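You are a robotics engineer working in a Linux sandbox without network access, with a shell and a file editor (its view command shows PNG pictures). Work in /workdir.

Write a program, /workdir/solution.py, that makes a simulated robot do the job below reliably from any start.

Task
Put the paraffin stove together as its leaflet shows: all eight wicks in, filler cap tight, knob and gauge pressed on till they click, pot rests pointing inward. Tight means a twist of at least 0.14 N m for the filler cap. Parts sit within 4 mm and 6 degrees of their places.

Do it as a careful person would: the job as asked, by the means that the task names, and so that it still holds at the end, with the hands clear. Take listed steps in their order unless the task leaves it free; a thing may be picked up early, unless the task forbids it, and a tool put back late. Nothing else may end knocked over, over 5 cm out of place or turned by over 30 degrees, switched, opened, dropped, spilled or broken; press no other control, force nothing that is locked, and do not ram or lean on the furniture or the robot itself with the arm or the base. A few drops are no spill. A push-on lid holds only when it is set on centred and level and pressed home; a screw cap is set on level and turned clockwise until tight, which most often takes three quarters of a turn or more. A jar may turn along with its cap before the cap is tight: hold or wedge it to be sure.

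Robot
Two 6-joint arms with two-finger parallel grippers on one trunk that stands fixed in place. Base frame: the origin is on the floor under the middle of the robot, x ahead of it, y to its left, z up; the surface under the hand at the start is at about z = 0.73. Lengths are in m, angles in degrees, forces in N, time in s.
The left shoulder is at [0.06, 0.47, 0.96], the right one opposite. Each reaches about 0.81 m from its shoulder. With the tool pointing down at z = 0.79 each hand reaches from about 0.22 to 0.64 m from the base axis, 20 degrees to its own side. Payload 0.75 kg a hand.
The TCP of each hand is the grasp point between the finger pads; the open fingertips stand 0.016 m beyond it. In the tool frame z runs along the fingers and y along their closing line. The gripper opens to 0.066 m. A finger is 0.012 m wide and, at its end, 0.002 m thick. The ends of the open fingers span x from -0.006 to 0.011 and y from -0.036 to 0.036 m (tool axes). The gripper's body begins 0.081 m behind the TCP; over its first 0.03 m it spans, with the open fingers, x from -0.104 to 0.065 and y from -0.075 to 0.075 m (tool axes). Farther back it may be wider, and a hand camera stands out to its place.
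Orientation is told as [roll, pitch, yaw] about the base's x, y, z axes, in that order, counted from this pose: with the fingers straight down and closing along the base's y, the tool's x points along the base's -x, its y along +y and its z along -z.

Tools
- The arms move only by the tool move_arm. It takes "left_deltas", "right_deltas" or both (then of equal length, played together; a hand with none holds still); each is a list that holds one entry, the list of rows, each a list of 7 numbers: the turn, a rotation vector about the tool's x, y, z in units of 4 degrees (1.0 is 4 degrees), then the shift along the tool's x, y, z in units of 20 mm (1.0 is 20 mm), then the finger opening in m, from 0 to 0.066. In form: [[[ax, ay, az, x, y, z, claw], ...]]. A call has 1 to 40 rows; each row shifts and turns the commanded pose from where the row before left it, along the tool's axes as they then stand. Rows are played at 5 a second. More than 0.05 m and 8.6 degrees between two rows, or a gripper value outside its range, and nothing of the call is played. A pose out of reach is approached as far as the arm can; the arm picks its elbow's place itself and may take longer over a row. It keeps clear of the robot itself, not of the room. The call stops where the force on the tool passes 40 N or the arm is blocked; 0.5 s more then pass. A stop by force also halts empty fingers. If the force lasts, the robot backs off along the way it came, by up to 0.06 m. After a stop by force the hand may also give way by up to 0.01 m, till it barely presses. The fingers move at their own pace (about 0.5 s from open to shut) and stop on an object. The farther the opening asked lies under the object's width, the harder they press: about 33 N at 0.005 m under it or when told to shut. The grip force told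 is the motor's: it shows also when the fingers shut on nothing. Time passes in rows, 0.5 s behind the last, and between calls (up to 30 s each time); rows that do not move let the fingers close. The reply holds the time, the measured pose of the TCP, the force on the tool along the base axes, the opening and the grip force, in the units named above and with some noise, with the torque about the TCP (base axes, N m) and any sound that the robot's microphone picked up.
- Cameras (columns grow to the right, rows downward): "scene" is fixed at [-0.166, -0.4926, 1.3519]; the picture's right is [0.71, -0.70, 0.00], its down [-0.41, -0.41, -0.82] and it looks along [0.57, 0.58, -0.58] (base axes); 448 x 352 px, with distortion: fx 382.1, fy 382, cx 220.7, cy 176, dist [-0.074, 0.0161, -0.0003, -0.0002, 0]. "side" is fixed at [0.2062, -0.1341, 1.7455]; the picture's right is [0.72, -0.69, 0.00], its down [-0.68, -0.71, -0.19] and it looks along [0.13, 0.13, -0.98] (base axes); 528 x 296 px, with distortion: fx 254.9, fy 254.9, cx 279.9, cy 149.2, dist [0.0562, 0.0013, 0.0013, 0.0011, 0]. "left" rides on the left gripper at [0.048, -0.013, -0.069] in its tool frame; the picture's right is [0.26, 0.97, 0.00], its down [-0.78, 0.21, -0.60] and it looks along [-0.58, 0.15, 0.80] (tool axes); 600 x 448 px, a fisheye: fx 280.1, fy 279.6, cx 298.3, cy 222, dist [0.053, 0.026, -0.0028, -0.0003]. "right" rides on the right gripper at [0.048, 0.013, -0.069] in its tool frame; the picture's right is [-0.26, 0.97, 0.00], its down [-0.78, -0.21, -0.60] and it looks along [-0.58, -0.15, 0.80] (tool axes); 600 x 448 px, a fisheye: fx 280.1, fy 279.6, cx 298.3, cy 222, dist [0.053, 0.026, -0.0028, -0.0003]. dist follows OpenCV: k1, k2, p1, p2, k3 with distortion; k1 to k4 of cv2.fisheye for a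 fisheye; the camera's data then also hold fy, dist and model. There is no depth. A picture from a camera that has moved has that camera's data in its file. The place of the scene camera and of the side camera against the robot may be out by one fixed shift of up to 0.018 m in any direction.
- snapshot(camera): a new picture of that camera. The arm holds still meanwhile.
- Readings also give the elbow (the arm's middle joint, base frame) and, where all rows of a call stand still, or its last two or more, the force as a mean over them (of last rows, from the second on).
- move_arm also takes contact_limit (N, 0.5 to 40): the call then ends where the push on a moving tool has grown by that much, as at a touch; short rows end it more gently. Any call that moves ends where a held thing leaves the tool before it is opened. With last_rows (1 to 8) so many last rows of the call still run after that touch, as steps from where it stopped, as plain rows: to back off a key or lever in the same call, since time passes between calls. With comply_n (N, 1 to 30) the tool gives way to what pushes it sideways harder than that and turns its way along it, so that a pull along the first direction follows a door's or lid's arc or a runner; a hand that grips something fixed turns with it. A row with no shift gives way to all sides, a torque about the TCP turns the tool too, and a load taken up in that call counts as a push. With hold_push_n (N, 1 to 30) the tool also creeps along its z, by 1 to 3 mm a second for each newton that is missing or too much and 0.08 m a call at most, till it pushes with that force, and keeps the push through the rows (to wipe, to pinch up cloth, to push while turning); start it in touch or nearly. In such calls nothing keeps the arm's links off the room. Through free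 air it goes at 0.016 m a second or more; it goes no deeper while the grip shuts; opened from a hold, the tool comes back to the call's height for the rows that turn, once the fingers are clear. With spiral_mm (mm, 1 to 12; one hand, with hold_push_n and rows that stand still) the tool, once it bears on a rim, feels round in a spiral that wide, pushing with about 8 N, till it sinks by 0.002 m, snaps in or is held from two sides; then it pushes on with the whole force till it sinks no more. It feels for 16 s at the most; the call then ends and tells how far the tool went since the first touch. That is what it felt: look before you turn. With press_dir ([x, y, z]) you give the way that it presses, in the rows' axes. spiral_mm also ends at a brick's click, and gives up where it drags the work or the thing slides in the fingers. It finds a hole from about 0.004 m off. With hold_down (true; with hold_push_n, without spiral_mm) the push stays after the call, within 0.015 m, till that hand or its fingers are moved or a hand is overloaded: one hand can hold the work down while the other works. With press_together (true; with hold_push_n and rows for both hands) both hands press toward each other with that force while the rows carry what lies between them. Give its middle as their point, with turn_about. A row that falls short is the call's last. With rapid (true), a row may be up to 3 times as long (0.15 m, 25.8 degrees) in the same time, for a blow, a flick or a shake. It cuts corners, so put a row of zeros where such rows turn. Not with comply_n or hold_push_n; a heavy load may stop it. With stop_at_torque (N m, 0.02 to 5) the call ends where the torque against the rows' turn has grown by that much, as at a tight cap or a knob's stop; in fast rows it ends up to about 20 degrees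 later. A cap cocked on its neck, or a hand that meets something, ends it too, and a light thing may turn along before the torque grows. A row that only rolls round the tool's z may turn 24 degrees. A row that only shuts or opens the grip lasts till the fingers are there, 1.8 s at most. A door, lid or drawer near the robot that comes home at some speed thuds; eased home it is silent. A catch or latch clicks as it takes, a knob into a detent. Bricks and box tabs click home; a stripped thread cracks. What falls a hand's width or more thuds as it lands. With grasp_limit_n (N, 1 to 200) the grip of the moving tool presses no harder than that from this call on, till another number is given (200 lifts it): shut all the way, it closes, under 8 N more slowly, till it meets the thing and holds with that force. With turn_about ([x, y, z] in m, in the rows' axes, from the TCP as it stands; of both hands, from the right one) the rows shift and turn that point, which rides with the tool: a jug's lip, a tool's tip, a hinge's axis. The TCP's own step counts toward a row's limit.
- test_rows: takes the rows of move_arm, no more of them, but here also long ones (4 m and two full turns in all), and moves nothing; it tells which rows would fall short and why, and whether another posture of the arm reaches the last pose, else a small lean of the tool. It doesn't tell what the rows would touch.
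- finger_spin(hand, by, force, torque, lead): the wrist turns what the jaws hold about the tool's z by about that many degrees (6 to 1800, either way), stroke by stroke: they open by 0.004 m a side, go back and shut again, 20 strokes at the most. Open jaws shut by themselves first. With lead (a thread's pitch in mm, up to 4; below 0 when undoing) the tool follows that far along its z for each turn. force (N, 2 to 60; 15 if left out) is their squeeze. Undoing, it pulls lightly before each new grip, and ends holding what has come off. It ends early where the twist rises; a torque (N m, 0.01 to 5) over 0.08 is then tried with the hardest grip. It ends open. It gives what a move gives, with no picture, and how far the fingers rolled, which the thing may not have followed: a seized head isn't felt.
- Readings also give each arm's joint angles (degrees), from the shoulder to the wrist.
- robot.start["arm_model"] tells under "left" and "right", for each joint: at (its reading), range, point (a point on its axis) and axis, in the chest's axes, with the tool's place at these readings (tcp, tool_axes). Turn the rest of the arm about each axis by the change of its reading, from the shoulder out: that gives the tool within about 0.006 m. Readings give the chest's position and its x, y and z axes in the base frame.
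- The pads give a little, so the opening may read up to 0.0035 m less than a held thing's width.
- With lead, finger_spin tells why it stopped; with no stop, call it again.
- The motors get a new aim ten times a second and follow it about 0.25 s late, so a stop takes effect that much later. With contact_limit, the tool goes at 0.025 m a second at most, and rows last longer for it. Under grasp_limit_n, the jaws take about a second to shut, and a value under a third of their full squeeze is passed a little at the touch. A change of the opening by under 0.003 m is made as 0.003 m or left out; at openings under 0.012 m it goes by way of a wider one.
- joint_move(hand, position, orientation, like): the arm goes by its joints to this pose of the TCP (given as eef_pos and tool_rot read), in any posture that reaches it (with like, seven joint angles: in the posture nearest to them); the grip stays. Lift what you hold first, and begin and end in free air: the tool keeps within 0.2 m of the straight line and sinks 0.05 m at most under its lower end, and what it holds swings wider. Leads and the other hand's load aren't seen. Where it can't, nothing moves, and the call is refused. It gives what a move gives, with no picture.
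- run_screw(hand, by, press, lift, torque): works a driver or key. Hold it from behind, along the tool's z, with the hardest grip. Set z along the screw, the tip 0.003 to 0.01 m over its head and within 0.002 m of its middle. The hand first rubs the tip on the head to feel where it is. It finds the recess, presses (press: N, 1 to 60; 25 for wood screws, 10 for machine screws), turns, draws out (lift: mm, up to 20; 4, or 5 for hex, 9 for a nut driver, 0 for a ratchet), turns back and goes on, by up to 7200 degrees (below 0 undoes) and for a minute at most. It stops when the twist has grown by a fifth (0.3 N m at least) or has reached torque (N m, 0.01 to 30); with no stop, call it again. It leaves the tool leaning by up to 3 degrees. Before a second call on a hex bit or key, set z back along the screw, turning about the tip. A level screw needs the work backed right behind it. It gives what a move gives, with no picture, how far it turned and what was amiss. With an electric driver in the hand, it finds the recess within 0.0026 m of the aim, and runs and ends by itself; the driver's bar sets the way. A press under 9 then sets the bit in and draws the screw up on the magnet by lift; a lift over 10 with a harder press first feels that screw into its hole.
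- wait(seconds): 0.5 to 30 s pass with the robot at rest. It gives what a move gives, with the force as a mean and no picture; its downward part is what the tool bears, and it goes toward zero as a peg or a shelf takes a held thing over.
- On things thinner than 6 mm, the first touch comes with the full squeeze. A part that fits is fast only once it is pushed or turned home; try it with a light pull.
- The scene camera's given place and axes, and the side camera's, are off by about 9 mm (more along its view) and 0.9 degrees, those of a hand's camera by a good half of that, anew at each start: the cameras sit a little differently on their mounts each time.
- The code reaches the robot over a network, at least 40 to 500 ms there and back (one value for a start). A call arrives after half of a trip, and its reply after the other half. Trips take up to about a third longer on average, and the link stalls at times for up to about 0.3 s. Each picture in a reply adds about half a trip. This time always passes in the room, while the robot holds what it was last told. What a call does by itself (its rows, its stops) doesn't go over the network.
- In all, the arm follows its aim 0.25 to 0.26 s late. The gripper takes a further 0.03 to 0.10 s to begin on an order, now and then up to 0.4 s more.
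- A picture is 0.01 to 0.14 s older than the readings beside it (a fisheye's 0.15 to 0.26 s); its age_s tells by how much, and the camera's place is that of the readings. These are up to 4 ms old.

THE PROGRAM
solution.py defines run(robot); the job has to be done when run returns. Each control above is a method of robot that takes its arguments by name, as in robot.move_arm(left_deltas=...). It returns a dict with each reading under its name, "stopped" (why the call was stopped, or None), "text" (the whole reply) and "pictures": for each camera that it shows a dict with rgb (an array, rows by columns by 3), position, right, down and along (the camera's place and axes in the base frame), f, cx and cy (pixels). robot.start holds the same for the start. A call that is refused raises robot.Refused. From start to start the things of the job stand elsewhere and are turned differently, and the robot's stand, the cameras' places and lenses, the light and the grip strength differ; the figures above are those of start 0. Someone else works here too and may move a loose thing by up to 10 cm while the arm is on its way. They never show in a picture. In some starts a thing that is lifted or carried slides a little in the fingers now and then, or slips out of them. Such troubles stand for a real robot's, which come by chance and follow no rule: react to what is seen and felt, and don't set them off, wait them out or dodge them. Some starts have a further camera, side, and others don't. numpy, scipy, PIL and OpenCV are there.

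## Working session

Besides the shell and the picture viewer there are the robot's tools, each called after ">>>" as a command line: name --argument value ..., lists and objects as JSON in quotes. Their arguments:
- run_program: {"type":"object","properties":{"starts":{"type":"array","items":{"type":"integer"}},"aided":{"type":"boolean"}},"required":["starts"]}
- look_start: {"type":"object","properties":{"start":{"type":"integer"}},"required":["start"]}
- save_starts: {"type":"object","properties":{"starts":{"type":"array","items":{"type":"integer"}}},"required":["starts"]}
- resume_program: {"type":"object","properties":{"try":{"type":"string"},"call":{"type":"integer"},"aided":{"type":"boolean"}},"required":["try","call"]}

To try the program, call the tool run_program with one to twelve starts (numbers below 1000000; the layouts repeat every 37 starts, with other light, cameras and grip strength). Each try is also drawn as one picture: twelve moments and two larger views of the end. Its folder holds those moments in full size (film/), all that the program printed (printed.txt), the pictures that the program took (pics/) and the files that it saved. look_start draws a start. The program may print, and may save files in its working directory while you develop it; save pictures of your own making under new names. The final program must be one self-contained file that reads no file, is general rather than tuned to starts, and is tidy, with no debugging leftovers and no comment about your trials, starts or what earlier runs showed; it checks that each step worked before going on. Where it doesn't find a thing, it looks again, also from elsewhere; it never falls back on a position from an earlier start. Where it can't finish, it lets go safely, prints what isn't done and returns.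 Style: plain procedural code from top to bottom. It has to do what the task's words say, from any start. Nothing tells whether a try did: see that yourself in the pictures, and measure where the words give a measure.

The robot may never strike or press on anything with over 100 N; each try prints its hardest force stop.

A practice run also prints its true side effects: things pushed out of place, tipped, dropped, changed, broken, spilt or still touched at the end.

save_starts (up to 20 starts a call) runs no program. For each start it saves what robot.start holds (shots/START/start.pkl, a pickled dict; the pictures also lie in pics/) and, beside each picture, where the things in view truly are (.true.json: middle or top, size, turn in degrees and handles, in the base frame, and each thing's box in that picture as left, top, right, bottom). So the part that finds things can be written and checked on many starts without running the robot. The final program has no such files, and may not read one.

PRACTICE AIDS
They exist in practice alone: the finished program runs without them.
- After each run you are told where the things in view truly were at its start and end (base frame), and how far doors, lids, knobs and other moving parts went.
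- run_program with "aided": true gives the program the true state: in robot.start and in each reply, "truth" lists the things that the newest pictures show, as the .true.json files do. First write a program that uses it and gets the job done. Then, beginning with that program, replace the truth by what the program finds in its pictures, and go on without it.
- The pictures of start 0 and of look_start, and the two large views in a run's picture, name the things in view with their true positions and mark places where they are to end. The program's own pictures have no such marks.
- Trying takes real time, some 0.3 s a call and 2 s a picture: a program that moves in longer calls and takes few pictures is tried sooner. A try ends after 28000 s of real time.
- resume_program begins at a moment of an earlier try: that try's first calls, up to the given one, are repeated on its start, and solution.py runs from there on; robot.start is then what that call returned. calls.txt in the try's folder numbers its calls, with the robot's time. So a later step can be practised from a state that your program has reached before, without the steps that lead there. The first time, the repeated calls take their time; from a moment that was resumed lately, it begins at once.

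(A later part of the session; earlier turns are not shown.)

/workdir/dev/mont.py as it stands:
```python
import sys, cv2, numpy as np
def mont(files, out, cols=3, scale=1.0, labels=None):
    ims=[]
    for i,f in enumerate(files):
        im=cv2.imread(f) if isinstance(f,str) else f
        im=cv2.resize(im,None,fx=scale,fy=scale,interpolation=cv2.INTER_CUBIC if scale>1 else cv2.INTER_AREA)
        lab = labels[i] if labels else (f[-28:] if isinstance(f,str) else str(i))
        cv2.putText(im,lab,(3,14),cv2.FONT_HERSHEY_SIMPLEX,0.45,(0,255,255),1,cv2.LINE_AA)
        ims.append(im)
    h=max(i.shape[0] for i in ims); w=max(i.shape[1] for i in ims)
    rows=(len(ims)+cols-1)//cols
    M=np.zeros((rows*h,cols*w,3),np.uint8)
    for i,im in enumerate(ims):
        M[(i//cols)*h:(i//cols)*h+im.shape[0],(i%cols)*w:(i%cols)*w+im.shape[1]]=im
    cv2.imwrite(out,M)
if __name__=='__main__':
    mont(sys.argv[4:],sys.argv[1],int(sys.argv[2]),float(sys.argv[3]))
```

```bash
cd /workdir; cat src/80_tank.py src/90_job.py; cat dev/main.py dev/harness.py
```

```text
# ---------------------------------------------------------------- bringing the tank within reach of both hands

def tank_gaps(centres, spheres):
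    """How far these spheres would be from the tank's side with its middle at each of these places."""
    body = [solid(pose(world.tank[:3, :3]), -1, 2, 0.045, (0.057, 0.057))]
    return gaps(spheres - np.pad(centres[..., None, :], [(0, 0)] * centres.ndim + [(0, 2)]), body)[..., 0]


def awkwardness(centres):
    """What it costs in reach to work with the tank's middle at these places."""
    left, right = (length(centres - SHOULDER[hand][:2]) for hand in HANDS)
    neck = np.minimum(*(length(centres + world.tank[:2, :3] @ NECK - SHOULDER[hand][:2]) for hand in HANDS))
    beyond = np.maximum([left - 0.54, right - 0.58], 0)
    return (0.3 * beyond + np.array([[16], [8]]) * beyond ** 2).sum(axis=0) + 10 * np.maximum(neck - 0.565, 0)


def along(corners):
    """Places along paths that are given by their corners."""
    shares = np.linspace(0, 1, 9)[1:, None]
    return np.concatenate([corners[:, k, None] + shares * (corners[:, k + 1, None] - corners[:, k, None]) for k in (0, 1)], axis=1)


def loose_parts():
    return [part for part in world.parts if part.hole is None]


def in_the_way(places):
    """Which of the loose parts the tank would come too near on a path through these places."""
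    feet = np.array([[*part.pose[:3, 3], radius_of(part.kind)] for part in loose_parts()]).reshape(-1, 4)
    return tank_gaps(places, feet).min(axis=-2) < np.minimum(tank_gaps(world.tank[:2, 3], feet) - 0.001, 0.018)


def plan_haul():
    """The corners of the best way for the tank: perhaps a leg to the side, then one toward the robot."""
    start, yaw = world.tank[:2, 3], heading(world.tank[:, 0])
    side, near = (np.array([turn("z", bearing + wrap(yaw - bearing, 90) + off)[:2, 0] for off in offs])
                  for bearing, offs in ((90, (-20, 0, 20)), (180, range(-24, 25, 4))))
    side = [way for way in np.concatenate([side, -side]) if plan_pull(0.04 * way, *loose_parts()).cost < np.inf]
    firsts = [[0, 0]] + [way * distance for way in side for distance in (0.04, 0.07, 0.1, 0.13)]
    seconds = np.concatenate([[[0, 0]]] + [near * distance for distance in np.arange(0.03, 0.26, 0.01)])
    legs = np.array([[[0, 0], first, second] for first in firsts for second in seconds])
    corners = start + np.cumsum(legs, axis=1)
    costs = awkwardness(corners[:, 2]) + (0.05 * length(legs) + [0, 0.05, 0.01] * (length(legs) > 0)).sum(axis=1)
    costs[(corners[:, 2, 0] < min(world.low[0] + 0.09, start[0])) | (corners[:, :, 1].max(axis=1) > world.high[1] - 0.1)] = np.inf
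    border = np.concatenate([np.linspace(a, b, 9) for a, b in (([-1, -1], [-1, 1]), ([-1, 1], [1, 1]), ([1, 1], [1, -1]), ([1, -1], [-1, -1]))])
    fixed = with_radius(np.concatenate([apply(pose(turn("z", np.degrees(rack[2])), [*rack[:2], TABLE]), with_radius(border * rack[3:5]))
                                        for rack in rack_solids()[:2]]))
    wanted = np.minimum(tank_gaps(start, fixed) - 0.003, 0.014)
    best = (costs[0], corners[0])
    for batch in np.array_split(np.argsort(costs), 40):
        if costs[batch[0]] < best[0]:
            places = along(corners[batch])
            total = costs[batch] + 0.015 * in_the_way(places).sum(axis=1)
            total[(tank_gaps(places, fixed) < wanted).any(axis=(1, 2))] = np.inf
            best = min(best, (total.min(), corners[batch[total.argmin()]]), key=lambda each: each[0])
    return best[1]


def free_spots(part, tank_places):
    """Places on the table for a part, clear of all else, with how much room each has."""
    radius = radius_of(part.kind)
    spots = world.spots[(world.spots[:, :2] > world.low + radius).all(axis=1) & (world.spots[:, 0] < world.back - radius - 0.05)]
    room, spots = spots[:, 2] - radius, spots[:, [0, 1, 2, 2]] * [1, 1, 0, 0] + [0, 0, TABLE + 0.01, radius]
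    rows = solids(part)
    rows[:, 6:8] = 1.0, TABLE
    room = np.min([room, gaps(spots, rows).min(axis=1), tank_gaps(tank_places, spots).min(axis=0) - 0.01], axis=0)
    return spots[room > 0.01, :2], room[room > 0.01]


def park(part, tank_places):
    """Sets a part aside, out of the tank's way."""
    spots, room = free_spots(part, tank_places)
    reach = np.minimum(length(spots - SHOULDER["left"][:2]), length(spots - SHOULDER["right"][:2]) + 0.06)
    costs = 2 * np.maximum(reach - 0.5, 0) + 0.2 * length(spots - part.pose[:2, 3]) + 6 * np.maximum(0.05 - room, 0)
    for spot in spots[np.argsort(costs)[:60:3]]:
        way = plan_ways(part, [on_table(pose(place=(*spot, TABLE)))])[0]
        if way.cost < np.inf:
            return hop(part, way)
    raise Trouble("there is no room to set the %s aside" % part.kind)


def plan_pull(shift, *left_out):
    """The hand and the hold on one of the tank's sockets to slide it by a shift, as if these parts were not there."""
    best = Record(cost=np.inf)
    for socket in SOCKETS:
        ahead = unit(world.tank[:2, :3] @ socket) @ unit(shift)
        for hand, (bearing, lean) in [(hand, way) for hand in HANDS for way in grid([0, 180, 135, -135, 45, -45], range(0, 66, 8))]:
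            hold = hold_at(socket - [0, 0, 0.028], heading(socket) + bearing, lean, 0.018, 3.0 * (ahead < 0) + 6.0 * (bearing % 90 > 0))
            cost = hold.cost if abs(ahead) > 0.8 else np.inf
            for share, back in ((0, 0), (0, 0.06), (1, 0), (1, 0.06)):
                if cost < best.cost:
                    tank = shifted(world.tank, *share * shift)
                    joints = joints_for(hand, backed(tank @ hold.tool, back))
                    cost += strain(joints) / 3
                    if cost < best.cost and clearance(hand, joints, hold.opening, solids(*left_out, tank=tank)) < 0.002:
                        cost = np.inf
            if cost < best.cost:
                best = Record(cost=cost, hand=hand, hold=hold)
    return best


def pull_tank(shift):
    """Slides the tank a little way by one of its sockets, taking some of its weight."""
    plan = plan_pull(shift)
    if plan.cost == np.inf:
        raise Trouble("no hand can get hold of the tank")
    hand, hold = plan.hand, plan.hold
    LOG("pull", hand, world.tank[:2, 3], shift, hold.point, "lean %.0f" % np.degrees(np.arccos(-hold.tool[2, 2])))  #dev
    travel(hand, backed(world.tank @ hold.tool, 0.06), hold.opening)
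    if not check_tank([snap(hand)]):
        raise Trouble("the tank is not where it was")
    tool = world.tank @ hold.tool
    close_in(hand, tool, 0.037)
    set_grip(hand, 0)
    held = inverse(tool_now(hand)) @ world.tank
    reply = slide(hand, shifted(tool, *shift + 0.008 * unit(shift), 0.005), step=0.006, free=False)
    LOG("   pulled", (tool_now(hand) - tool)[:3, 3] * 1000, arms[hand].force, arms[hand].width)  #dev
    slide(hand, tool_now(hand), free=False)
    move_tank(upright(tool_now(hand) @ held))
    set_grip(hand, hold.opening + 0.006)
    slide(hand, backed(tool_now(hand), 0.06), step=0.01)
    if not check_tank([snap(hand)], at_height(hold.point, 0)):
        raise Trouble("the tank is not where it was slid to")


def bring_tank():
    """Does the next thing toward having the tank within good reach; tells whether it is there."""
    corners = plan_haul()
    LOG("haul", corners.ravel())  #dev
    shifts = [shift for shift in np.diff(corners, axis=0) if length(shift) > 0]
    if not shifts:
        return True
    places = along(corners[None])[0]
    hindering = [part for part, hinders in zip(loose_parts(), in_the_way(places)) if hinders]
    if hindering:
        park(max(hindering, key=lambda part: radius_of(part.kind)), places)
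    else:
        pull_tank(shifts[0] / np.ceil(length(shifts[0]) / 0.085))
    return False


# ---------------------------------------------------------------- the job

def lay_out_seats():
    """The stations on the tank, in the leaflet's order."""
    def seat(kind, place, height, mouth, clear, play=0.0007, yaw=0.0, tilt=0.0):
        frame = world.tank @ pose(turn("z", yaw), at_height(place, height))
        return Record(kind=kind, pose=frame, depth=mouth - height, rise=clear - height, play=play, tilt=tilt, on_tank=True, misses=0)

    middle = (0, 0)
    world.seats = ([seat("cap", NECK, 0.0645, NECK[2], NECK[2]), seat("gauge", GAUGE_SPINDLE, DECK, 0.068, 0.068),
                    seat("knob", KNOB_SPINDLE, DECK, 0.068, 0.068)]
                   + [seat("wick", tube, DECK, tube[2], 0.118) for tube in TUBES]
                   + [seat("inner sleeve", middle, PLATE, 0.1, 0.118, 0.002), seat("outer sleeve", middle, PLATE, 0.1, 0.167, 0.002),
                      seat("heat shield", middle, PLATE, RIM, 0.167, 0.002),
                      seat("flame spreader", middle, 0.157, 0.1663, 0.181, 0.002)]
                   + [seat("pot rest", socket, DECK, socket[2], socket[2] + 0.015, 0.001, heading(-socket), 0.8) for socket in SOCKETS])


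def plan_screwing():
    """The hand and the bearing of its fingers, midway through a stroke, for turning the filler cap."""
    def cost(hand, bearing):
        return sum(strain(joints_for(hand, on_cap(bearing + swing, 0.07))) for swing in (-35, 0, 35))

    options = [(cost(hand, heading(NECK) + flip) + flip / 180, hand, heading(NECK) + flip) for hand in HANDS for flip in (0, 180)]
    if min(options)[0] == np.inf:
        raise Trouble("no hand reaches the filler cap upright")
    return min(options)[1:]


def on_cap(bearing, height):
    return world.tank @ hold_at(at_height(NECK, height), bearing, 0, 0).tool


def twist(hand, bearing, height, swings, **options):
    reply = slide(hand, *[on_cap(bearing + swing, height) for swing in swings], free=False, **options)
    LOG("   twist %.0f w %.4f" % (swing_of(hand, bearing), arms[hand].width), reply[hand + "_ft_torque"], SOUND(reply)[:30])  #dev
    return reply


def swing_of(hand, bearing):
    return heading((inverse(on_cap(bearing, 0)) @ tool_now(hand))[:, 0]) * -1


def screw_cap(part):
    """Turns the cap in short strokes, for the burner's rim leaves no room for long ones; tells whether it got tight."""
    hand, bearing = plan_screwing()
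    height, torque, torques = 0.076, 0.0, [0.0]
    travel(hand, backed(on_cap(bearing + 35, height), 0.045), 0.044)
    if not check_tank([snap(hand)]):
        raise Trouble("the tank is not where it was")
    close_in(hand, on_cap(bearing + 35, height + 0.001), 0.02)
    for _ in range(24):
        set_grip(hand, 0)
        if not 0.028 < arms[hand].width < 0.035:
            raise Trouble("the fingers missed the cap")
        reply = twist(hand, bearing, height, range(30, -36, -5), stop_at_torque=0.3)
        if reply["stopped"]:
            set_grip(hand, 0.041)
            twist(hand, bearing, height, [20])
            set_grip(hand, 0)
            for swing in range(15, -26, -4):
                torque = twist(hand, bearing, height, [swing])[hand + "_ft_torque"][2] - np.median(torques)
                if torque > 0.33:
                    break
        else:
            torques.append(reply[hand + "_ft_torque"][2])
        set_grip(hand, 0.041)
        if torque > 0.2:
            break
        height = max(height - 0.0008, 0.068)
        twist(hand, bearing, height + 0.001, [0, 35])
    twist(hand, bearing, height, [0])
    slide(hand, backed(on_cap(bearing, height), 0.06), step=0.01)
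    part.hole.pose = world.tank @ pose(place=at_height(NECK, 0.057))
    views = [snap(hand)]
    check_tank(views)
    return (check_seat(part, views) or inspect(hand, part)) and torque > 0.2


def free_for(part, holes):
    """The holes that can take a part; a pot rest's bar needs room in the rack, too."""
    holes = [hole for hole in holes if hole.kind == part.kind and all(other is part for other in occupants(hole))]
    return [hole for hole in holes if hole.on_tank or part.kind != "pot rest"
            or gaps(with_radius(apply(hole.pose, SPINE[8:]), 0.012), solids(part)).min() > 0]


def lying_spots(part):
    """Free places on the table and on the empty wick rack to lay a fallen pot rest on its side again, turned any way."""
    side = pose(turn("x", np.copysign(90, part.pose[2, 1]))) @ pose(place=-SPINE[11])
    spots = world.spots[world.spots[:, 2] > 0.09][::5] * [1, 1, 0] + [0, 0, TABLE + 0.0046]
    spots = [apply(world.racks["wick"], [0, 0, 0.0306])] * 24 + sorted(spots, key=lambda spot: length(spot - part.pose[:3, 3]))[:200]
    frames, rows = [pose(turn("z", 105 * k), spot) @ side for k, spot in enumerate(spots)], solids(part)
    return [on_table(frame) for frame in frames for spine in [apply(frame, SPINE)]
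            if (spine[:, :2] > world.low).all() and gaps(with_radius(spine + [0, 0, 0.008], 0.012), rows).min() > 0]


def relay_spots(part):
    """A few free places on the table that both hands reach."""
    if part.kind in RACKS:
        return lying_spots(part) if lying(part.pose) else []
    spots, room = free_spots(part, world.tank[None, :2, 3])
    costs = np.max([length(spots - SHOULDER[hand][:2]) for hand in HANDS], axis=0) + 3 * np.maximum(0.04 - room, 0)
    return [on_table(pose(place=(*spot, TABLE))) for spot in spots[np.argsort(costs)[:40:8]]]


def next_way(part):
    """The way for a part to the free seat of its kind that is hardest to get to."""
    seats = free_for(part, world.seats)
    ways = plan_ways(part, seats)
    if max(way.cost for way in ways) > 11:
        ways = plan_ways(part, seats + free_for(part, world.holes) + relay_spots(part))[:len(seats)]
    if not any(way.goal is part.goal for way in ways):
        part.goal = max(ways, key=lambda way: (way.cost < np.inf, way.cost)).goal
    return next(way for way in ways if way.goal is part.goal)


def make_room(part):
    """Sets aside a loose part that keeps the hands from another one."""
    for other in sorted(loose_parts(), key=lambda other: length(other.pose[:3, 3] - part.pose[:3, 3])):
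        if other is not part:
            other.held = True
            helps = next_way(part).cost < np.inf
            other.held = False
            if helps:
                return park(other, np.array([world.tank[:2, 3], part.pose[:2, 3]]))
    raise Trouble("no hand can take the %s to its place" % part.kind)


def mount(parts):
    """Does the next thing toward having one more of these parts fast in its seat, a fallen one last; tells whether it is."""
    part = min([part for part in parts if not part.fitted] or parts,
               key=lambda part: (part is not world.wanted) - 2 * (not lying(part.pose)) + length(part.pose[:3, 3] - SHOULDER["right"]))
    if part.kind == "cap" and part.fitted:
        part.fitted = screw_cap(part)
        return part.fitted
    if not part.fitted:
        way = next_way(part)
        if way.cost == np.inf:
            make_room(part)
        else:
            part.fitted = hop(part, way) and way.station is way.goal
    return part.fitted and part.kind != "cap"


def resting_place(hand):
    """The handiest free station for a hand's load as it is held; a slender part needs a hole to stay upright."""
    part = arms[hand].load
    stations = [on_table(part.pose if lying(part.pose) else upright(part.pose))] * (part.hole is None) + relay_spots(part)
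    if part.kind in RACKS:
        stations += free_for(part, world.holes + world.seats)
    return min(stations, key=lambda station: best_stance(hand, part.kind, as_held(hand), station, solids(), False)[0]
               + 3 * station.on_tank + 20 * station.misses + 35 * (part.kind in RACKS and not station.depth))


def clear_hand(hand):
    """After a mishap: puts back what a hand still holds and takes the hand out of the way."""
    arm = arms[hand]
    anchor(hand)
    part = arm.load
    if part and gripping(hand):
        slide(hand, shifted(tool_now(hand), z=0.02), free=False)
        put(hand, resting_place(hand))
    elif part:
        part.held, part.fallen, arm.load = False, True, None
    if tool_now(hand)[2, 3] < 0.97:
        set_grip(hand, max(arm.grip, arm.width + 0.009))
        slide(hand, backed(tool_now(hand), 0.03), free=False)
    go_home(hand)


def find_tank(views):
    if not check_tank(seeing(views, apply(world.tank, [0, 0, RIM]), 6)):
        match, frame = spot_tank(views, *WORKSPACE, heading(world.tank[:, 0]) + np.arange(-45, 46, 3))
        LOG("again: tank %.2f" % match, to_vector(inverse(world.tank) @ frame)[2:5] * [1, 1e3, 1e3])  #dev
        if match < 0.2:
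            raise Trouble("the tank is not in sight")
        move_tank(frame)
        check_tank(seeing(views, apply(frame, [0, 0, RIM]), 6))


def find_racks(views):
    """Looks for a rack where none of the parts in it shows at its place any more."""
    for kind, rack in world.racks.items():
        parts = [part for part in world.parts if part.kind == kind and part.hole and not part.hole.on_tank]
        if parts and 2 * sum(check_part(part, seeing(views, top_of(kind, part.pose))) for part in parts) < len(parts):
            swing, holes = 30 * (len(parts) > 1), np.array([part.hole.place for part in parts])
            match, frame = spot_rack(kind, views, rack[:3, 3], 0.12, heading(rack[:, 0]) + np.arange(-swing, swing + 1, 3), holes)
            LOG("again: %s %.2f" % (kind, match), to_vector(inverse(rack) @ frame)[2:5] * [1, 1e3, 1e3])  #dev
            if match > 0.35:
                move_rack(kind, frame)


def find_slender(part, views):
    """Looks for a wick or pot rest where it was, in the free holes, and for a pot rest also lying about."""
    holes = free_for(part, world.holes + world.seats)
    guesses = [(part.hole, part.pose)] + [(hole, at_rest(hole, hole.pose)) for hole in holes if hole is not part.hole]
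    if part.kind == "pot rest":
        part.fallen = True
        guesses += [(None, frame) for frame in [part.pose] + spot_fallen(part, views)]
    fits = [fit_standing(part, hole, seeing(views, top_of(part.kind, frame), 5), frame) for hole, frame in guesses]
    if any(fits):
        part.pose = max(filter(None, fits), key=lambda fit: fit.share).pose
        near = [hole for hole in holes if length(apply(part.pose - hole.pose, [0, 0, hole.depth])[:2]) < 0.007 and not lying(part.pose)]
        part.hole = max(near, key=lambda hole: hole.pose[:3, 0] @ part.pose[:3, 0], default=None)
        LOG("again:", part.kind, part.pose[:3, 3], part.pose[:3, 2], part.hole is not None)  #dev


def find_again(views):
    """Notes anew where the tank, the racks and the parts that are not yet fitted stand."""
    find_tank(views)
    find_racks(views)
    for part in world.parts:
        if part is world.wanted and part.kind in RACKS and not part.fitted:
            find_slender(part, views)
            if lying(part.pose):
                find_slender(part, views + views_round("right" if part.pose[1, 3] < 0 else "left", part))
        if not part.fitted and part.kind not in RACKS:
            if part.hole and not check_part(part, seeing(views, top_of(part.kind, part.pose))):
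                part.hole = None
            for middle, half in [] if part.hole else [(part.pose[:3, 3], 0.13), WORKSPACE]:
                frame = spot_round(part.kind, views, middle, half)
                LOG("again:", part.kind, None if frame is None else (frame - part.pose)[:2, 3] * 1000)  #dev
                if frame is not None:
                    part.pose = frame
                    break


def persist(step, *arguments):
    """Repeats a step until it tells that it is done; after a mishap the hands are cleared and all is looked for again."""
    mishaps, upset = 0, False
    for _ in range(20):
        try:
            if upset:
                for hand in HANDS:
                    clear_hand(hand)
                find_again(look_round([0, 90, -90, 45][(mishaps - 1) % 4]))
            upset = False
            if step(*arguments):
                return
        except (Trouble, world.robot.Refused) as trouble:
            LOG("TROUBLE", trouble)  #dev
            CHECKPOINT("trouble")  #dev
            mishaps, upset = mishaps + 1, True
            if mishaps > 4:
                raise
    raise Trouble("a step keeps failing")


def survey():
    """Calibrates the arms and finds all the parts, looking again from elsewhere where that fails."""
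    for roll in (0, 90, -90):
        try:
            views = calibrate(roll)
            try:
                return find_parts(views)
            except Trouble as trouble:
                LOG("TROUBLE", trouble)  #dev
                return find_parts(look_round(roll or 45))
        except Trouble as trouble:
            LOG("TROUBLE", trouble)  #dev
            last = trouble
    raise last


def assemble():
    survey()
    lay_out_seats()
    CHECKPOINT("surveyed")  #dev
    persist(bring_tank)
    for seat in world.seats:
        CHECKPOINT(seat.kind)  #dev
        persist(mount, [part for part in world.parts if part.kind == seat.kind])


def run(robot):
    set_up_arms(robot)
    try:
        assemble()
    except (Trouble, robot.Refused) as trouble:
        print("Gave up: %s." % trouble)
    for hand in HANDS * 3:
        try:
            clear_hand(hand)
        except (Trouble, robot.Refused) as trouble:
            print("While clearing the hands: %s." % trouble)
    undone = [part.kind for part in world.parts if not part.fitted] if world.parts else ["all parts"]
    print("Not fitted: %s." % ", ".join(undone) if undone else "The stove is put together.")
# starts >= 1000: sleeves, shield and rests only, with drops on the way
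if START>=1000:
    def assemble():
        survey(); lay_out_seats(); CHECKPOINT("surveyed"); persist(bring_tank)
        for seat in world.seats:
            if seat.kind in ("inner sleeve","outer sleeve","heat shield","pot rest"):
                CHECKPOINT(seat.kind); persist(mount, [part for part in world.parts if part.kind == seat.kind])
    import collections
    _pick=pick; _n=collections.Counter(); _rng=np.random.default_rng(START); _armed=[None]; _send=send
    def pick(part,hand,hold):
        _pick(part,hand,hold); _n[part.kind]+=1
        if (part.kind,_n[part.kind]) in [('inner sleeve',1),('inner sleeve',2),('outer sleeve',1),('heat shield',1),('pot rest',1),('pot rest',5)] and not lying(part.pose): _armed[0]=hand
    def send(hand,aims,grip=None,**o):
        if _armed[0]!=hand or len(aims)<10: return _send(hand,aims,grip,**o)
        _armed[0]=None; arm=arms[hand]; k=int(_rng.integers(2,6)); aims=aims[:k+2]; LOG('DROP',arm.load.kind,k)
        frames=[linkage(hand,j)[0] for j in [arm.aim,*aims]]
        rows=[(to_vector(inverse(a)@b)/[4,4,4,.02,.02,.02]).tolist()+[0.0 if i<k else min(arm.width+0.012,OPEN)] for i,(a,b) in enumerate(zip(frames,frames[1:]))]
        reply=dict(world.robot.move_arm(**{hand+'_deltas':[rows]})); take_readings(reply); anchor(hand); reply['stopped']='dropped'; return reply
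def main(robot): _run(robot)
import glob,pickle,sys,time,os,re,traceback,json
sys.path.insert(0,'/workdir/dev')
_calls=[0]; _log=open('log.txt','w'); _truth=[None]; _clock=[0.0]
def _fmt(x):
    if isinstance(x,np.ndarray): return np.array2string(x,precision=3 if np.abs(x).max(initial=0)<1 else 1,suppress_small=True,max_line_width=300).replace('\n','')
    return str(x)
def LOG(*a): print('%4d'%_calls[0],*[_fmt(x) for x in a],file=_log,flush=True)
def SOUND(r):
    m=re.findall(r'(?i)(?:sound|heard|microphone)[^\n]*',r['text']); return ' '.join(m)+(' STOP '+str(r['stopped']) if r['stopped'] else '')
def SHOW(view,frame,outline_from,tag):
    scale=2; crop=360
    im=cv2.resize(np.ascontiguousarray(view.rgb[...,::-1]),None,fx=scale,fy=scale,interpolation=cv2.INTER_CUBIC)
    U=pixels_of(view,apply(frame,outline_from(apply(inverse(frame),view.camera[:3,3]),view)[:,:3])); F=sample(view.free,U)>0.5
    if not len(U): return
    for u,f in zip(U,F): cv2.circle(im,tuple(((u+0.5)*scale-0.5).round().astype(int).tolist()),1,(0,0,255) if f else (255,120,0),-1)
    crop=int(np.clip(np.ptp(U,axis=0).max()*scale*1.25,300,im.shape[0]))
    c=((U.min(0)+U.max(0))/2*scale).astype(int); x0=int(np.clip(c[0]-crop//2,0,im.shape[1]-crop)); y0=int(np.clip(c[1]-crop//2,0,im.shape[0]-crop))
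    os.makedirs('show',exist_ok=True); cv2.imwrite('show/%04d_%s.jpg'%(getattr(view,'call',_calls[0]),tag),im[y0:y0+crop,x0:x0+crop])
def CHECKPOINT(name):
    os.makedirs('ck',exist_ok=True)
    pickle.dump((_calls[0],dict(arms),{k:v for k,v in vars(world).items() if k!='robot'}),open('ck/%04d_%s.pkl'%(_calls[0],name.replace(' ','_')),'wb'))
def TRUTH(kind,frame):
    """true centre minus believed, mm"""
    names={'wick':'stove wick','tank':'stove tank'}; c=apply(frame,{'tank':[0,0,.05],'pot rest':[.0225,0,.074],'flame spreader':[0,0,.013]}.get(kind) or [0,0,SHAPES[kind].height/2])
    T=[t for t in (_truth[0] or []) if t['name']==names.get(kind,kind) or (kind in('cap','gauge','knob') and kind in t['name'])]
    if not T: return ''
    t=min(T,key=lambda t:length(t['centre']-c)); return 'truth-est %s tilt %s'%(_fmt((t['centre']-c)*1000),t['tilt'])
for _f in sorted(glob.glob('/workdir/src/*.py')): exec(compile(open(_f).read(),_f,'exec'))
_as_view=as_view
def as_view(hand,picture):
    v=_as_view(hand,picture); v.call=_calls[0]; os.makedirs('views',exist_ok=True)
    keep={k:x for k,x in vars(v).items() if k not in('colour','shades','free','rgb')}; keep['truth']=_truth[0]
    keep['png']=cv2.imencode('.png',np.ascontiguousarray(v.rgb))[1]
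    pickle.dump((keep,dict(arms),{k:x for k,x in vars(world).items() if k not in('robot','views')}),open('views/%04d.pkl'%_calls[0],'wb')); return v
class Proxy:
    def __init__(s,r): s.r=r; s.start=r.start; s.Refused=r.Refused; s.f=open('texts.txt','w')
    def __getattr__(s,n):
        f=getattr(s.r,n)
        def call(**k):
            r=f(**k); _calls[0]+=1; _clock[0]=r.get('clock',_clock[0])
            if n=='snapshot': _truth[0]=r.get('truth')
            else:
                print('#',_calls[0],n,{a:b for a,b in k.items() if 'deltas' not in a},r.get('text'),file=s.f,flush=True)
                if SOUND(r): LOG('   !!',SOUND(r))
            return r
        return call
_run=globals().get('run')
def run(robot):
    t0=time.process_time(); robot=Proxy(robot)
    try: exec(open('/workdir/dev/main.py').read(),globals()); main(robot)
    except Exception as e: LOG(traceback.format_exc()); print('EXC',repr(e))
    print('calls',_calls[0],'clock',_clock[0],'cpu %.0f'%(time.process_time()-t0))
def resume(robot,path):
    n,a,w=pickle.load(open(glob.glob('/workdir/runs/'+path+'*')[0],'rb')); _calls[0]=n; arms.update(a); vars(world).update(w); world.robot=robot
def resume_view(robot,run,n):
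    v,a,w=pickle.load(open('/workdir/runs/%s/views/%04d.pkl'%(run,n),'rb')); _calls[0]=n; arms.update(a); vars(world).update(w); world.robot=robot
def true_of(name,cam='scene'):
    r=world.robot.snapshot(camera=cam); return [t for t in r['truth'] if t['name']==name]
START=int(os.getcwd().split('start')[-1].split('_')[0]) if 'start' in os.getcwd() else -1
_take=take_readings; _states=open('states.pkl','wb')
def _state(): return dict(arms),{k:v for k,v in vars(world).items() if k not in('robot','views')}
def take_readings(reply):
    _take(reply); pickle.dump((_calls[0],*_state()),_states); _states.flush()
def resume_call(robot,run,n):
    f=open('/workdir/runs/%s/states.pkl'%run,'rb')
    while True:
        k,a,w=pickle.load(f)
        if k==n: break
    _calls[0]=n; arms.update(a); vars(world).update(w); world.robot=robot
def in_tank(hand): return apply(inverse(world.tank),(tool_now(hand)@arms[hand].held)[:3,3])*1000
```

```bash
cd /workdir; grep -n "TROUBLE" runs/044_start{37,38,39,40,41,42,43,44}/log.txt; grep -v "      step\|settle\|anchor\|route" runs/044_start39/log.txt | cut -c1-170 | awk '$1>=150' | grep -v "part wick\|again:" | head -120
```

```text
runs/044_start37/log.txt:10:  59 TROUBLE the outer sleeve is not where it was
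runs/044_start37/log.txt:99: 179 TROUBLE the tank is not where it was
runs/044_start37/log.txt:724: 954 TROUBLE the right hand does not get at the pot rest's place
runs/044_start38/log.txt:14:  63 TROUBLE the fingers missed the flame spreader
runs/044_start39/log.txt:169: 258 TROUBLE the tank is not where it was
runs/044_start39/log.txt:207: 311 TROUBLE the tank is not where it was
runs/044_start39/log.txt:245: 380 TROUBLE the tank is not where it was
runs/044_start39/log.txt:306: 476 TROUBLE the tank is not where it was
runs/044_start39/log.txt:345: 546 TROUBLE the tank is not where it was
runs/044_start42/log.txt:352: 477 TROUBLE the fingers missed the wick
 154    lowered in 10 [-0.213  0.394  0.04 ] mouth 5.5 [-7.1  5.4  0.3]
 157    tank 0.86/90 [-0.187  0.332 -0.013 -0.303]
 157    seat cap 0.95/35 [-0.616 -0.026  0.002  0.04  -0.156 -0.68 ] truth-est [ 3.7 -0.9  1.7] tilt 0
 159    tank 0.74/134 [ 0.322 -0.195 -0.288 -0.011]
 163    twist -35 w 0.0309 [-0.42, -0.23, 0.06] 
 165    twist 35 w 0.0409 [0.0, 0.02, -0.02] 
 167    twist -35 w 0.0307 [-0.14, -0.13, 0.02] 
 169    twist 35 w 0.0407 [0.11, 0.07, -0.03] 
 171    twist -35 w 0.0307 [-0.07, -0.08, 0.05] 
 173    twist 34 w 0.0407 [0.06, 0.08, -0.04] 
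 175    twist -35 w 0.0309 [0.02, 0.21, 0.04] 
 177    twist 35 w 0.0407 [0.07, 0.1, -0.07] 
 179    twist -35 w 0.0309 [-0.02, -0.11, 0.02] 
 181    twist 35 w 0.0409 [0.04, 0.09, 0.01] 
 183    twist -35 w 0.0311 [-0.05, -0.09, 0.02] 
 185    twist 35 w 0.0409 [-0.01, -0.03, -0.01] 
 187    twist -35 w 0.0313 [-0.13, -0.13, 0.06] 
 189    twist 35 w 0.0412 [0.0, -0.01, -0.01] 
 191    twist -35 w 0.0313 [-0.16, -0.08, 0.06] 
 193    twist 35 w 0.0414 [-0.02, -0.01, 0.02] 
 195    twist -35 w 0.0315 [-0.23, -0.15, 0.01] 
 197    twist 35 w 0.0416 [0.04, 0.08, 0.01] 
 199    twist -35 w 0.0315 [0.16, 0.05, 0.1] 
 201    twist 35 w 0.0416 [0.02, -0.04, 0.01] 
 203    !!  STOP stopped in row 6 (left hand): the torque grew by the amount asked; the commanded pose is now the measured one
 204    twist 11 w 0.0317 [-0.04, 0.14, -0.23]  STOP stopped in row 6 (left h
 206    twist 20 w 0.0418 [-0.13, -0.07, 0.03] 
 208    twist 17 w 0.0315 [0.17, 0.19, 0.53] 
 210    twist -0 w 0.0416 [-0.11, -0.04, 0.05] 
 212    tank 0.67/94 [ 0.2  2.4  0.1 -0. ]
 212    seat cap 0.89/32 [ 0.02   0.648  0.    -0.187  0.23  -0.053] truth-est [ 3.8 -1.   0.6] tilt 0
 212 hop gauge left cost 4.0 [0.    0.    0.011] lean 0 from [0.438 0.365] to [0.316 0.107] goal [0.316 0.107]
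 214    part gauge 0.79/37 [-0.     0.     0.    -0.83   0.017 -0.062] 
 216    at grasp [ 0.042 -0.047 -0.296 -0.702  0.238  0.051]
 217    width 0.0254
 218    lifted, width 0.0254
 221    load gauge 0.74/25 [-0.195  0.522 -0.037 -0.078 -0.221 -0.391] 
 221    tank 0.87/122 [-0.003  0.333  0.332 -0.185]
 238    lowered in 15 [0.293 0.199 0.483] mouth 12.0 [-1.5  1.4  3.4]
 239    press 8 [-0.4 -0.5 13.6] [67.8 67.6 56.2]
 240    press 14 [ 1.  -0.1 14.1] [67.8 67.6 56.2]
 241    press 20 [-2.2  3.  14.3] [67.8 67.6 56.1]
 242    press 25 [-0.4  1.1 22. ] [68.2 68.1 55.8]
 243    !! heard: snap
 243    press 30 [ 2.8 -3.6 26.3] [68.1 67.9 54.7]
 248    tank 0.90/149 [-0.084 -0.279  0.139  0.184]
 248    seat gauge 0.89/41 [-0.3  1.1  0.  -0.  -0.  -1.1] 
 248 hop knob right cost 10.5 [0.    0.    0.011] lean 50 from [ 0.661 -0.097] to [ 0.47  -0.008] goal [ 0.47  -0.008]
 251    part knob 0.83/30 [ 0.     0.    -0.    -0.418  0.811 -0.137] truth-est [ 5.4 -1.8  0.6] tilt 0
 253    at grasp [ 0.  -0.2  0.2 -0.3 -0.4  1. ]
 254    width 0.0275
 255    lifted, width 0.0275
 258    load knob 0.92/22 [-0.687 -0.366  0.117  0.161  0.304 -0.216] truth-est [ 2.8  1.9 -0.6] tilt 1
 258    tank 0.40/48 [ 0.597 -0.79   0.685  0.589]
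 258 TROUBLE the tank is not where it was
 264    load knob 1.00/24 [ 0.6 -1.   0.   0.3  0.2 -0.1] truth-est [ 5.3 -1.7  0.6] tilt 1
 266    lowered in 0 [ 0.671 -0.011  0.968] mouth 0.0 [-5.7 -5.4  3.7]
 269    part knob 0.83/30 [ 0.     0.    -0.     0.169 -0.477 -0.118] truth-est [ 5.1 -1.4  0.6] tilt 0
 301    tank 0.77/1142 [ 0.037 -0.564 -0.39   0.146]
 301    part pot rest 0.60/143 [-1.8 -0.8 -0.6  3.  -1.4 -0. ] truth-est [-37.7  -2.9   0.2] tilt 3
 301    part pot rest 0.37/65 [-1.1 -0.4 -0.8  1.6 -0.6 -0.1] truth-est [ 3.6 -2.5  0.4] tilt 3
 301    part pot rest 0.55/140 [-4.1 -1.  -1.3  1.7 -2.4 -0.3] truth-est [ 2.4 -0.5  0.5] tilt 4
 301    part pot rest 0.69/200 [-0.548 -0.651 -0.467  0.668 -0.379 -0.356] truth-est [ 2.8 -1.   0.5] tilt 3
 301 hop knob right cost 12.5 [0.    0.    0.011] lean 50 from [ 0.662 -0.098] to [ 0.47  -0.008] goal [ 0.47  -0.008]
 303    part knob 0.83/30 [ 0.  -0.  -0.  -1.   1.1 -0.2] 
 306    at grasp [-0.2 -0.2  0.1 -0.6 -1.2 -0.1]
 307    width 0.0275
 308    lifted, width 0.0275
 311    load knob 0.80/20 [-0.  -1.1  0.   0.3  0.5 -0.3] 
 311    tank 0.45/57 [ 1.1 -1.4  1.3  0.7]
 311 TROUBLE the tank is not where it was
 317    load knob 0.88/22 [ 0.207  0.033 -0.01   0.076  0.047 -0.057] 
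 320    lowered in 1 [-0.396  0.97  -0.251] mouth 0.0 [-5.2 -4.3  4.9]
 323    part knob 0.83/30 [ 0.     0.    -0.    -0.326  0.726 -0.149] 
 371    tank 0.81/1256 [-0.003 -0.007  0.041 -0.015]
 371    part pot rest 0.58/191 [ 0.937  0.946  0.868 -0.902  0.755 -0.49 ] truth-est [-39.2  -2.7   1.1] tilt 3
 371    part pot rest 0.61/189 [-0.369 -0.486  0.54   0.907  0.274 -0.229] truth-est [ 2.9 -0.7  0.5] tilt 3
 371    part pot rest 0.70/171 [ 0.9  0.2  1.3  0.1  0.5 -0.1] truth-est [ 1.9 -1.4  0.7] tilt 4
 371    part pot rest 0.71/188 [-0.1 -0.1 -0.4  0.1 -1.   0. ] truth-est [ 1.5 -0.5  0.4] tilt 3
 371 hop knob right cost 14.5 [0.    0.    0.011] lean 50 from [ 0.661 -0.097] to [ 0.47  -0.008] goal [ 0.47  -0.008]
 373    part knob 0.83/30 [ 0.   0.  -0.  -0.8  1.1 -0.1] truth-est [ 5.4 -1.3  0.6] tilt 0
 375    at grasp [ 0.   0.1  0.  -1.6 -1.   1.4]
 376    width 0.0273
 377    lifted, width 0.0273
 380    load knob 0.88/22 [-0.6 -1.5  0.3  0.4  0.4 -0.3] truth-est [ 3.5  1.4 -0. ] tilt 1
 380    tank 0.48/57 [-0.5  1.3 -0.5  0.4]
 380 TROUBLE the tank is not where it was
 386    load knob 0.96/24 [ 0.698  0.061 -0.017  0.062  0.123 -0.083] truth-est [ 4.4 -2.1  0.5] tilt 1
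 389    lowered in 1 [-0.095  0.393  0.068] mouth 0.0 [-6.  -4.3  3.5]
 392    part knob 0.83/30 [ 0.     0.    -0.    -0.17  -0.003 -0.141] truth-est [ 5.6 -1.2  0.6] tilt 0
 440    tank 0.81/1333 [0.046 0.166 0.215 0.028]
 440    part pot rest 0.55/205 [-0.4 -1.2  1.3  2.5  0.9 -0.8] truth-est [-38.7  -3.5   1.6] tilt 3
 440    part pot rest 0.53/175 [-0.311 -0.464  0.679 -0.316  0.379 -0.496] truth-est [ 3.1 -0.8  0.7] tilt 3
 440    part pot rest 0.65/212 [ 0.6 -0.2  0.9 -1.6  2.1 -0.5] truth-est [3.2 0.3 1.1] tilt 4
 440    part pot rest 0.66/244 [ 0.4  0.1  1.8  0.2 -0.9 -1.7] truth-est [ 3.1 -0.1  2.2] tilt 3
 440 hop knob right cost 16.5 [0.    0.    0.011] lean 50 from [ 0.661 -0.097] to [ 0.47  -0.008] goal [ 0.47  -0.008]
 442    part knob 0.81/29 [ 0.  -0.   0.  -1.4  0.9 -0.2] 
 444    at grasp [ 0.  -0.3 -0.3 -1.5 -1.1  0.5]
 445    width 0.0273
 446    lifted, width 0.0273
 449    load knob 0.88/22 [-0.9 -1.3  0.2  0.3  0.2 -0.3] 
 449    tank 0.52/58 [0.237 0.048 0.229 0.517]
 456    lowered in 5 [ 1.7  2.7 12.5] mouth 12.0 [-2.1 -3.8  9. ]
 465    lowered in 6 [ 0.7  0.4 11.1] mouth 12.0 [-5.9 -6.2  8. ]
 472    lowered in 4 [ 1.5  1.3 12.3] mouth 12.0 [1.2 0.3 7.3]
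 476    load knob 1.00/25 [ 0.427 -0.164  0.019  0.142  0.155  0.265] 
 476    tank 0.41/51 [ 0.048 -0.328 -0.137  0.436]
 476 TROUBLE the tank is not where it was
 482    load knob 1.00/24 [ 0.196  0.3   -0.059  0.004 -0.079 -0.027] 
 485    lowered in 1 [0.406 0.913 0.602] mouth 0.0 [-4.  -4.1  3.7]
 488    part knob 0.83/30 [ 0.     0.    -0.     0.824  0.518 -0.071] 
 536    tank 0.84/1504 [-0.224 -0.416 -0.654 -0.012]
 536    part pot rest 0.76/214 [ 0.7  0.8  2.8  8.5  2.3 -0. ] truth-est [-38.4  -5.5   2.3] tilt 3
 536    part pot rest 0.60/186 [ 0.5  0.6  2.2 -2.7  0.7 -0.5] truth-est [ 3.2 -0.8  1.4] tilt 3
 536    part pot rest 0.60/207 [-0.2  0.3  3.1 -3.   0.2 -0.4] truth-est [ 2.6 -0.4  1.6] tilt 4
 536    part pot rest 0.67/182 [-0.1 -0.   2.1 -2.5 -1.2 -0.3] truth-est [ 1.9 -0.9  2.3] tilt 3
 536 hop knob right cost 18.6 [0.    0.    0.011] lean 50 from [ 0.662 -0.096] to [ 0.471 -0.008] goal [ 0.471 -0.008]
 538    part knob 0.81/29 [ 0.  -0.   0.  -0.5  1.1 -0.1] truth-est [ 4.9 -1.   0.6] tilt 0
 541    at grasp [ 0.1  0.   0.4 -0.5 -0.4  1.9]
 542    width 0.0273
```

```bash
cd /workdir; head -30 runs/044_start39/log.txt | cut -c1-200; ls runs/044_start39; python3 dev/sh.py 480 3 '044_start39/show/0258*' '044_start39/show/0449*' '044_start39/show/0476*' 2>&1 | tail -3; cat dev/sh.py dev/env.py
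```

```text
   1    anchor [ 0.037  0.049  0.233 -0.06  -0.203  0.137]
   2    anchor [ 0.012  0.13   0.018  0.054  0.069 -0.093]
  57 calibration [1.3 1.  1.8 1.6 1.8 1.3 0.9 1.1 1.4 1.  2.3 1.8 2.2 2.1 1.6 2.2 1.5 1.3] (array([ 0.26517918,  0.11934011,  0.16274792, -1.7671658 ,  1.7431245 ,
        1.87559979]), array([ 1.47854619, -2.67427518,  1.12756565])) (array([ 1.33772654, -0.47773769,  0.97195516, -3.78611765, -1.22762598,
       -5.82045652]), array([-1.47855282,  2.67427105, -1.98061083]))
  57 racks [0.56, 0.49]
  57 haul [0.561 0.057 0.561 0.057 0.393 0.031]
  57 hop cap left cost 4.8 [0.    0.    0.009] lean 10 from [0.313 0.045] to [0.317 0.355] goal [0.317 0.355]
  59    part cap 0.92/33 [ 0.  -0.   0.   0.1  1.5 -0. ] 
  60    settle 0 [ 0.221 -0.276  0.425]
  61    at grasp [-0.   0.1 -0.1 -0.2 -0.1  3.2]
  62    width 0.0311
  63    lifted, width 0.0311
  63    route 2 legs 41 tried cost 0.41
  66    load cap 0.96/23 [ 0.248 -0.258 -0.007  0.033  0.125 -0.27 ] truth-est [5.2 0.4 0.8] tilt 0
  68       step [-0.7  0.   2.5] [-2.6  1.5  2.4]
  69       step [-0.3  0.1  1.1] [-3.3  2.   2.9]
  70       step [ 0.425 -0.362  0.737] [-5.9  3.   8.5]
  70    lowered in 2 [ 0.425 -0.362  0.737] mouth 0.0 [-5.9  3.   8.5]
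  73    part cap 0.89/32 [-0.   0.   0.   1.  -0.3  0. ] truth-est [5.1 0.1 1.5] tilt 0
  73 haul [0.561 0.057 0.561 0.057 0.393 0.031]
  73 hop gauge left cost 4.1 [0.    0.    0.011] lean 0 from [0.412 0.03 ] to [0.437 0.365] goal [0.437 0.365]
  73    route 2 legs 33 tried cost 0.43
  75    part gauge 0.87/41 [ 0.    -0.     0.    -0.902  0.379 -0.089] 
  76    settle 0 [-1.5  1.2 -1.7]
  77    settle 1 [ 0.6 -1.8  0.8]
  78    at grasp [-0.1  0.2 -0.   0.7  1.   2.6]
  79    width 0.0254
  80    lifted, width 0.0254
  80    route 2 legs 33 tried cost 0.45
calls.txt
ck
film
film.png
log.txt
pics
printed.txt
show
solution.py
states.pkl
texts.txt
views
6
import sys,glob,cv2,numpy as np,os
# usage: sh.py size cols file-globs...
size,cols=int(sys.argv[1]),int(sys.argv[2]); fs=[f for g in sys.argv[3:] for f in sorted(glob.glob('/workdir/runs/'+g))]
ims=[]
for f in fs:
    im=cv2.imread(f); k=size/max(im.shape[:2]); im=cv2.resize(im,None,fx=k,fy=k,interpolation=cv2.INTER_AREA); o=np.zeros((size,size,3),np.uint8); o[:im.shape[0],:im.shape[1]]=im[:size,:size]
    p=f.split('/'); cv2.putText(o,p[3].split('start')[-1]+':'+p[-1][:-4],(2,12),0,0.45,(0,255,255),1); ims.append(o)
while len(ims)%cols: ims.append(ims[0]*0)
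cv2.imwrite('/workdir/v/m.jpg',np.vstack([np.hstack(ims[i:i+cols]) for i in range(0,len(ims),cols)]),[1,88]); print(len(fs))
import glob,pickle,sys,time
sys.path.insert(0,'/workdir/dev')
def LOG(*a): pass
def SHOW(*a,**k): pass
def SOUND(r): return ""
for _f in sorted(glob.glob('/workdir/src/*.py')): exec(compile(open(_f).read(),_f,'exec'))
from mont import mont
np.set_printoptions(precision=2,suppress=True,linewidth=200)
def load(s):
    set_up_arms(Record(start=pickle.load(open(f'/workdir/shots/{s}/start.pkl','rb'))))
    tr,L=pickle.load(open(sorted(glob.glob(f'/workdir/runs/*_start{s}/survey.pkl'))[-1],'rb'))
    return tr,[refresh(v) for v in L]
def draw(view,frame,outline_from,scale=2,crop=None,col=(0,0,255),im=None):
    if im is None: im=cv2.resize(np.ascontiguousarray(view.rgb[...,::-1]),None,fx=scale,fy=scale,interpolation=cv2.INTER_CUBIC)
    U=pixels_of(view,apply(frame,outline_from(apply(inverse(frame),view.camera[:3,3]),view)[:,:3])); F=sample(view.free,U)>0.5
    for u,f in zip(U,F): cv2.circle(im,tuple(((u+0.5)*scale-0.5).round().astype(int).tolist()),1,col if f else (120,120,120),-1)
    if crop:
        c=((U.min(0)+U.max(0))/2*scale).astype(int); x0=np.clip(c[0]-crop//2,0,im.shape[1]-crop); y0=np.clip(c[1]-crop//2,0,im.shape[0]-crop); im=im[y0:y0+crop,x0:x0+crop].copy()
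    return im
def state(run,n=None):
    f=open('/workdir/runs/%s/states.pkl'%run,'rb')
    while True:
        try: k,a,w=pickle.load(f)
        except EOFError: break
        if k==n: break
    arms.update(a); vars(world).update(w); return k
def view_at(run,n):
    v,a,w=pickle.load(open('/workdir/runs/%s/views/%04d.pkl'%(run,n),'rb')); arms.update(a); vars(world).update(w)
    v=Record(**v); v.rgb=cv2.imdecode(v.png,1); return refresh(v)
def TRUTH(*a): return ''
def CHECKPOINT(*a): pass
def survey_views(run):
    """calibrated survey views of a run, and the truth seen in them"""
    if 'survey' in run:
        a,w=pickle.load(open('/tmp/world%s.pkl'%run[6:],'rb')); arms.update(a); world.tank=w['tank']; world.old=w
        return [refresh(v) for v in pickle.load(open('/workdir/runs/012_start%s/survey.pkl'%run[6:],'rb'))[1] if v.tag!='fing']
    fs=sorted(glob.glob('/workdir/runs/%s/views/*.pkl'%run)); V=[]
    for f in fs:
        v,a,w=pickle.load(open(f,'rb'))
        if w['parts']: break
        v=Record(**v); v.rgb=cv2.imdecode(v.png,1)
        if v.tool[2,2]<-0.7 or v.tool[2,3]<1.05: V.append(v)
    n,a,w=pickle.load(open(glob.glob('/workdir/runs/%s/ck/*surveyed*'%run)[0],'rb')); arms.update(a); world.tank=w['tank']; world.old=w
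    return [refresh(v) for v in V]
```

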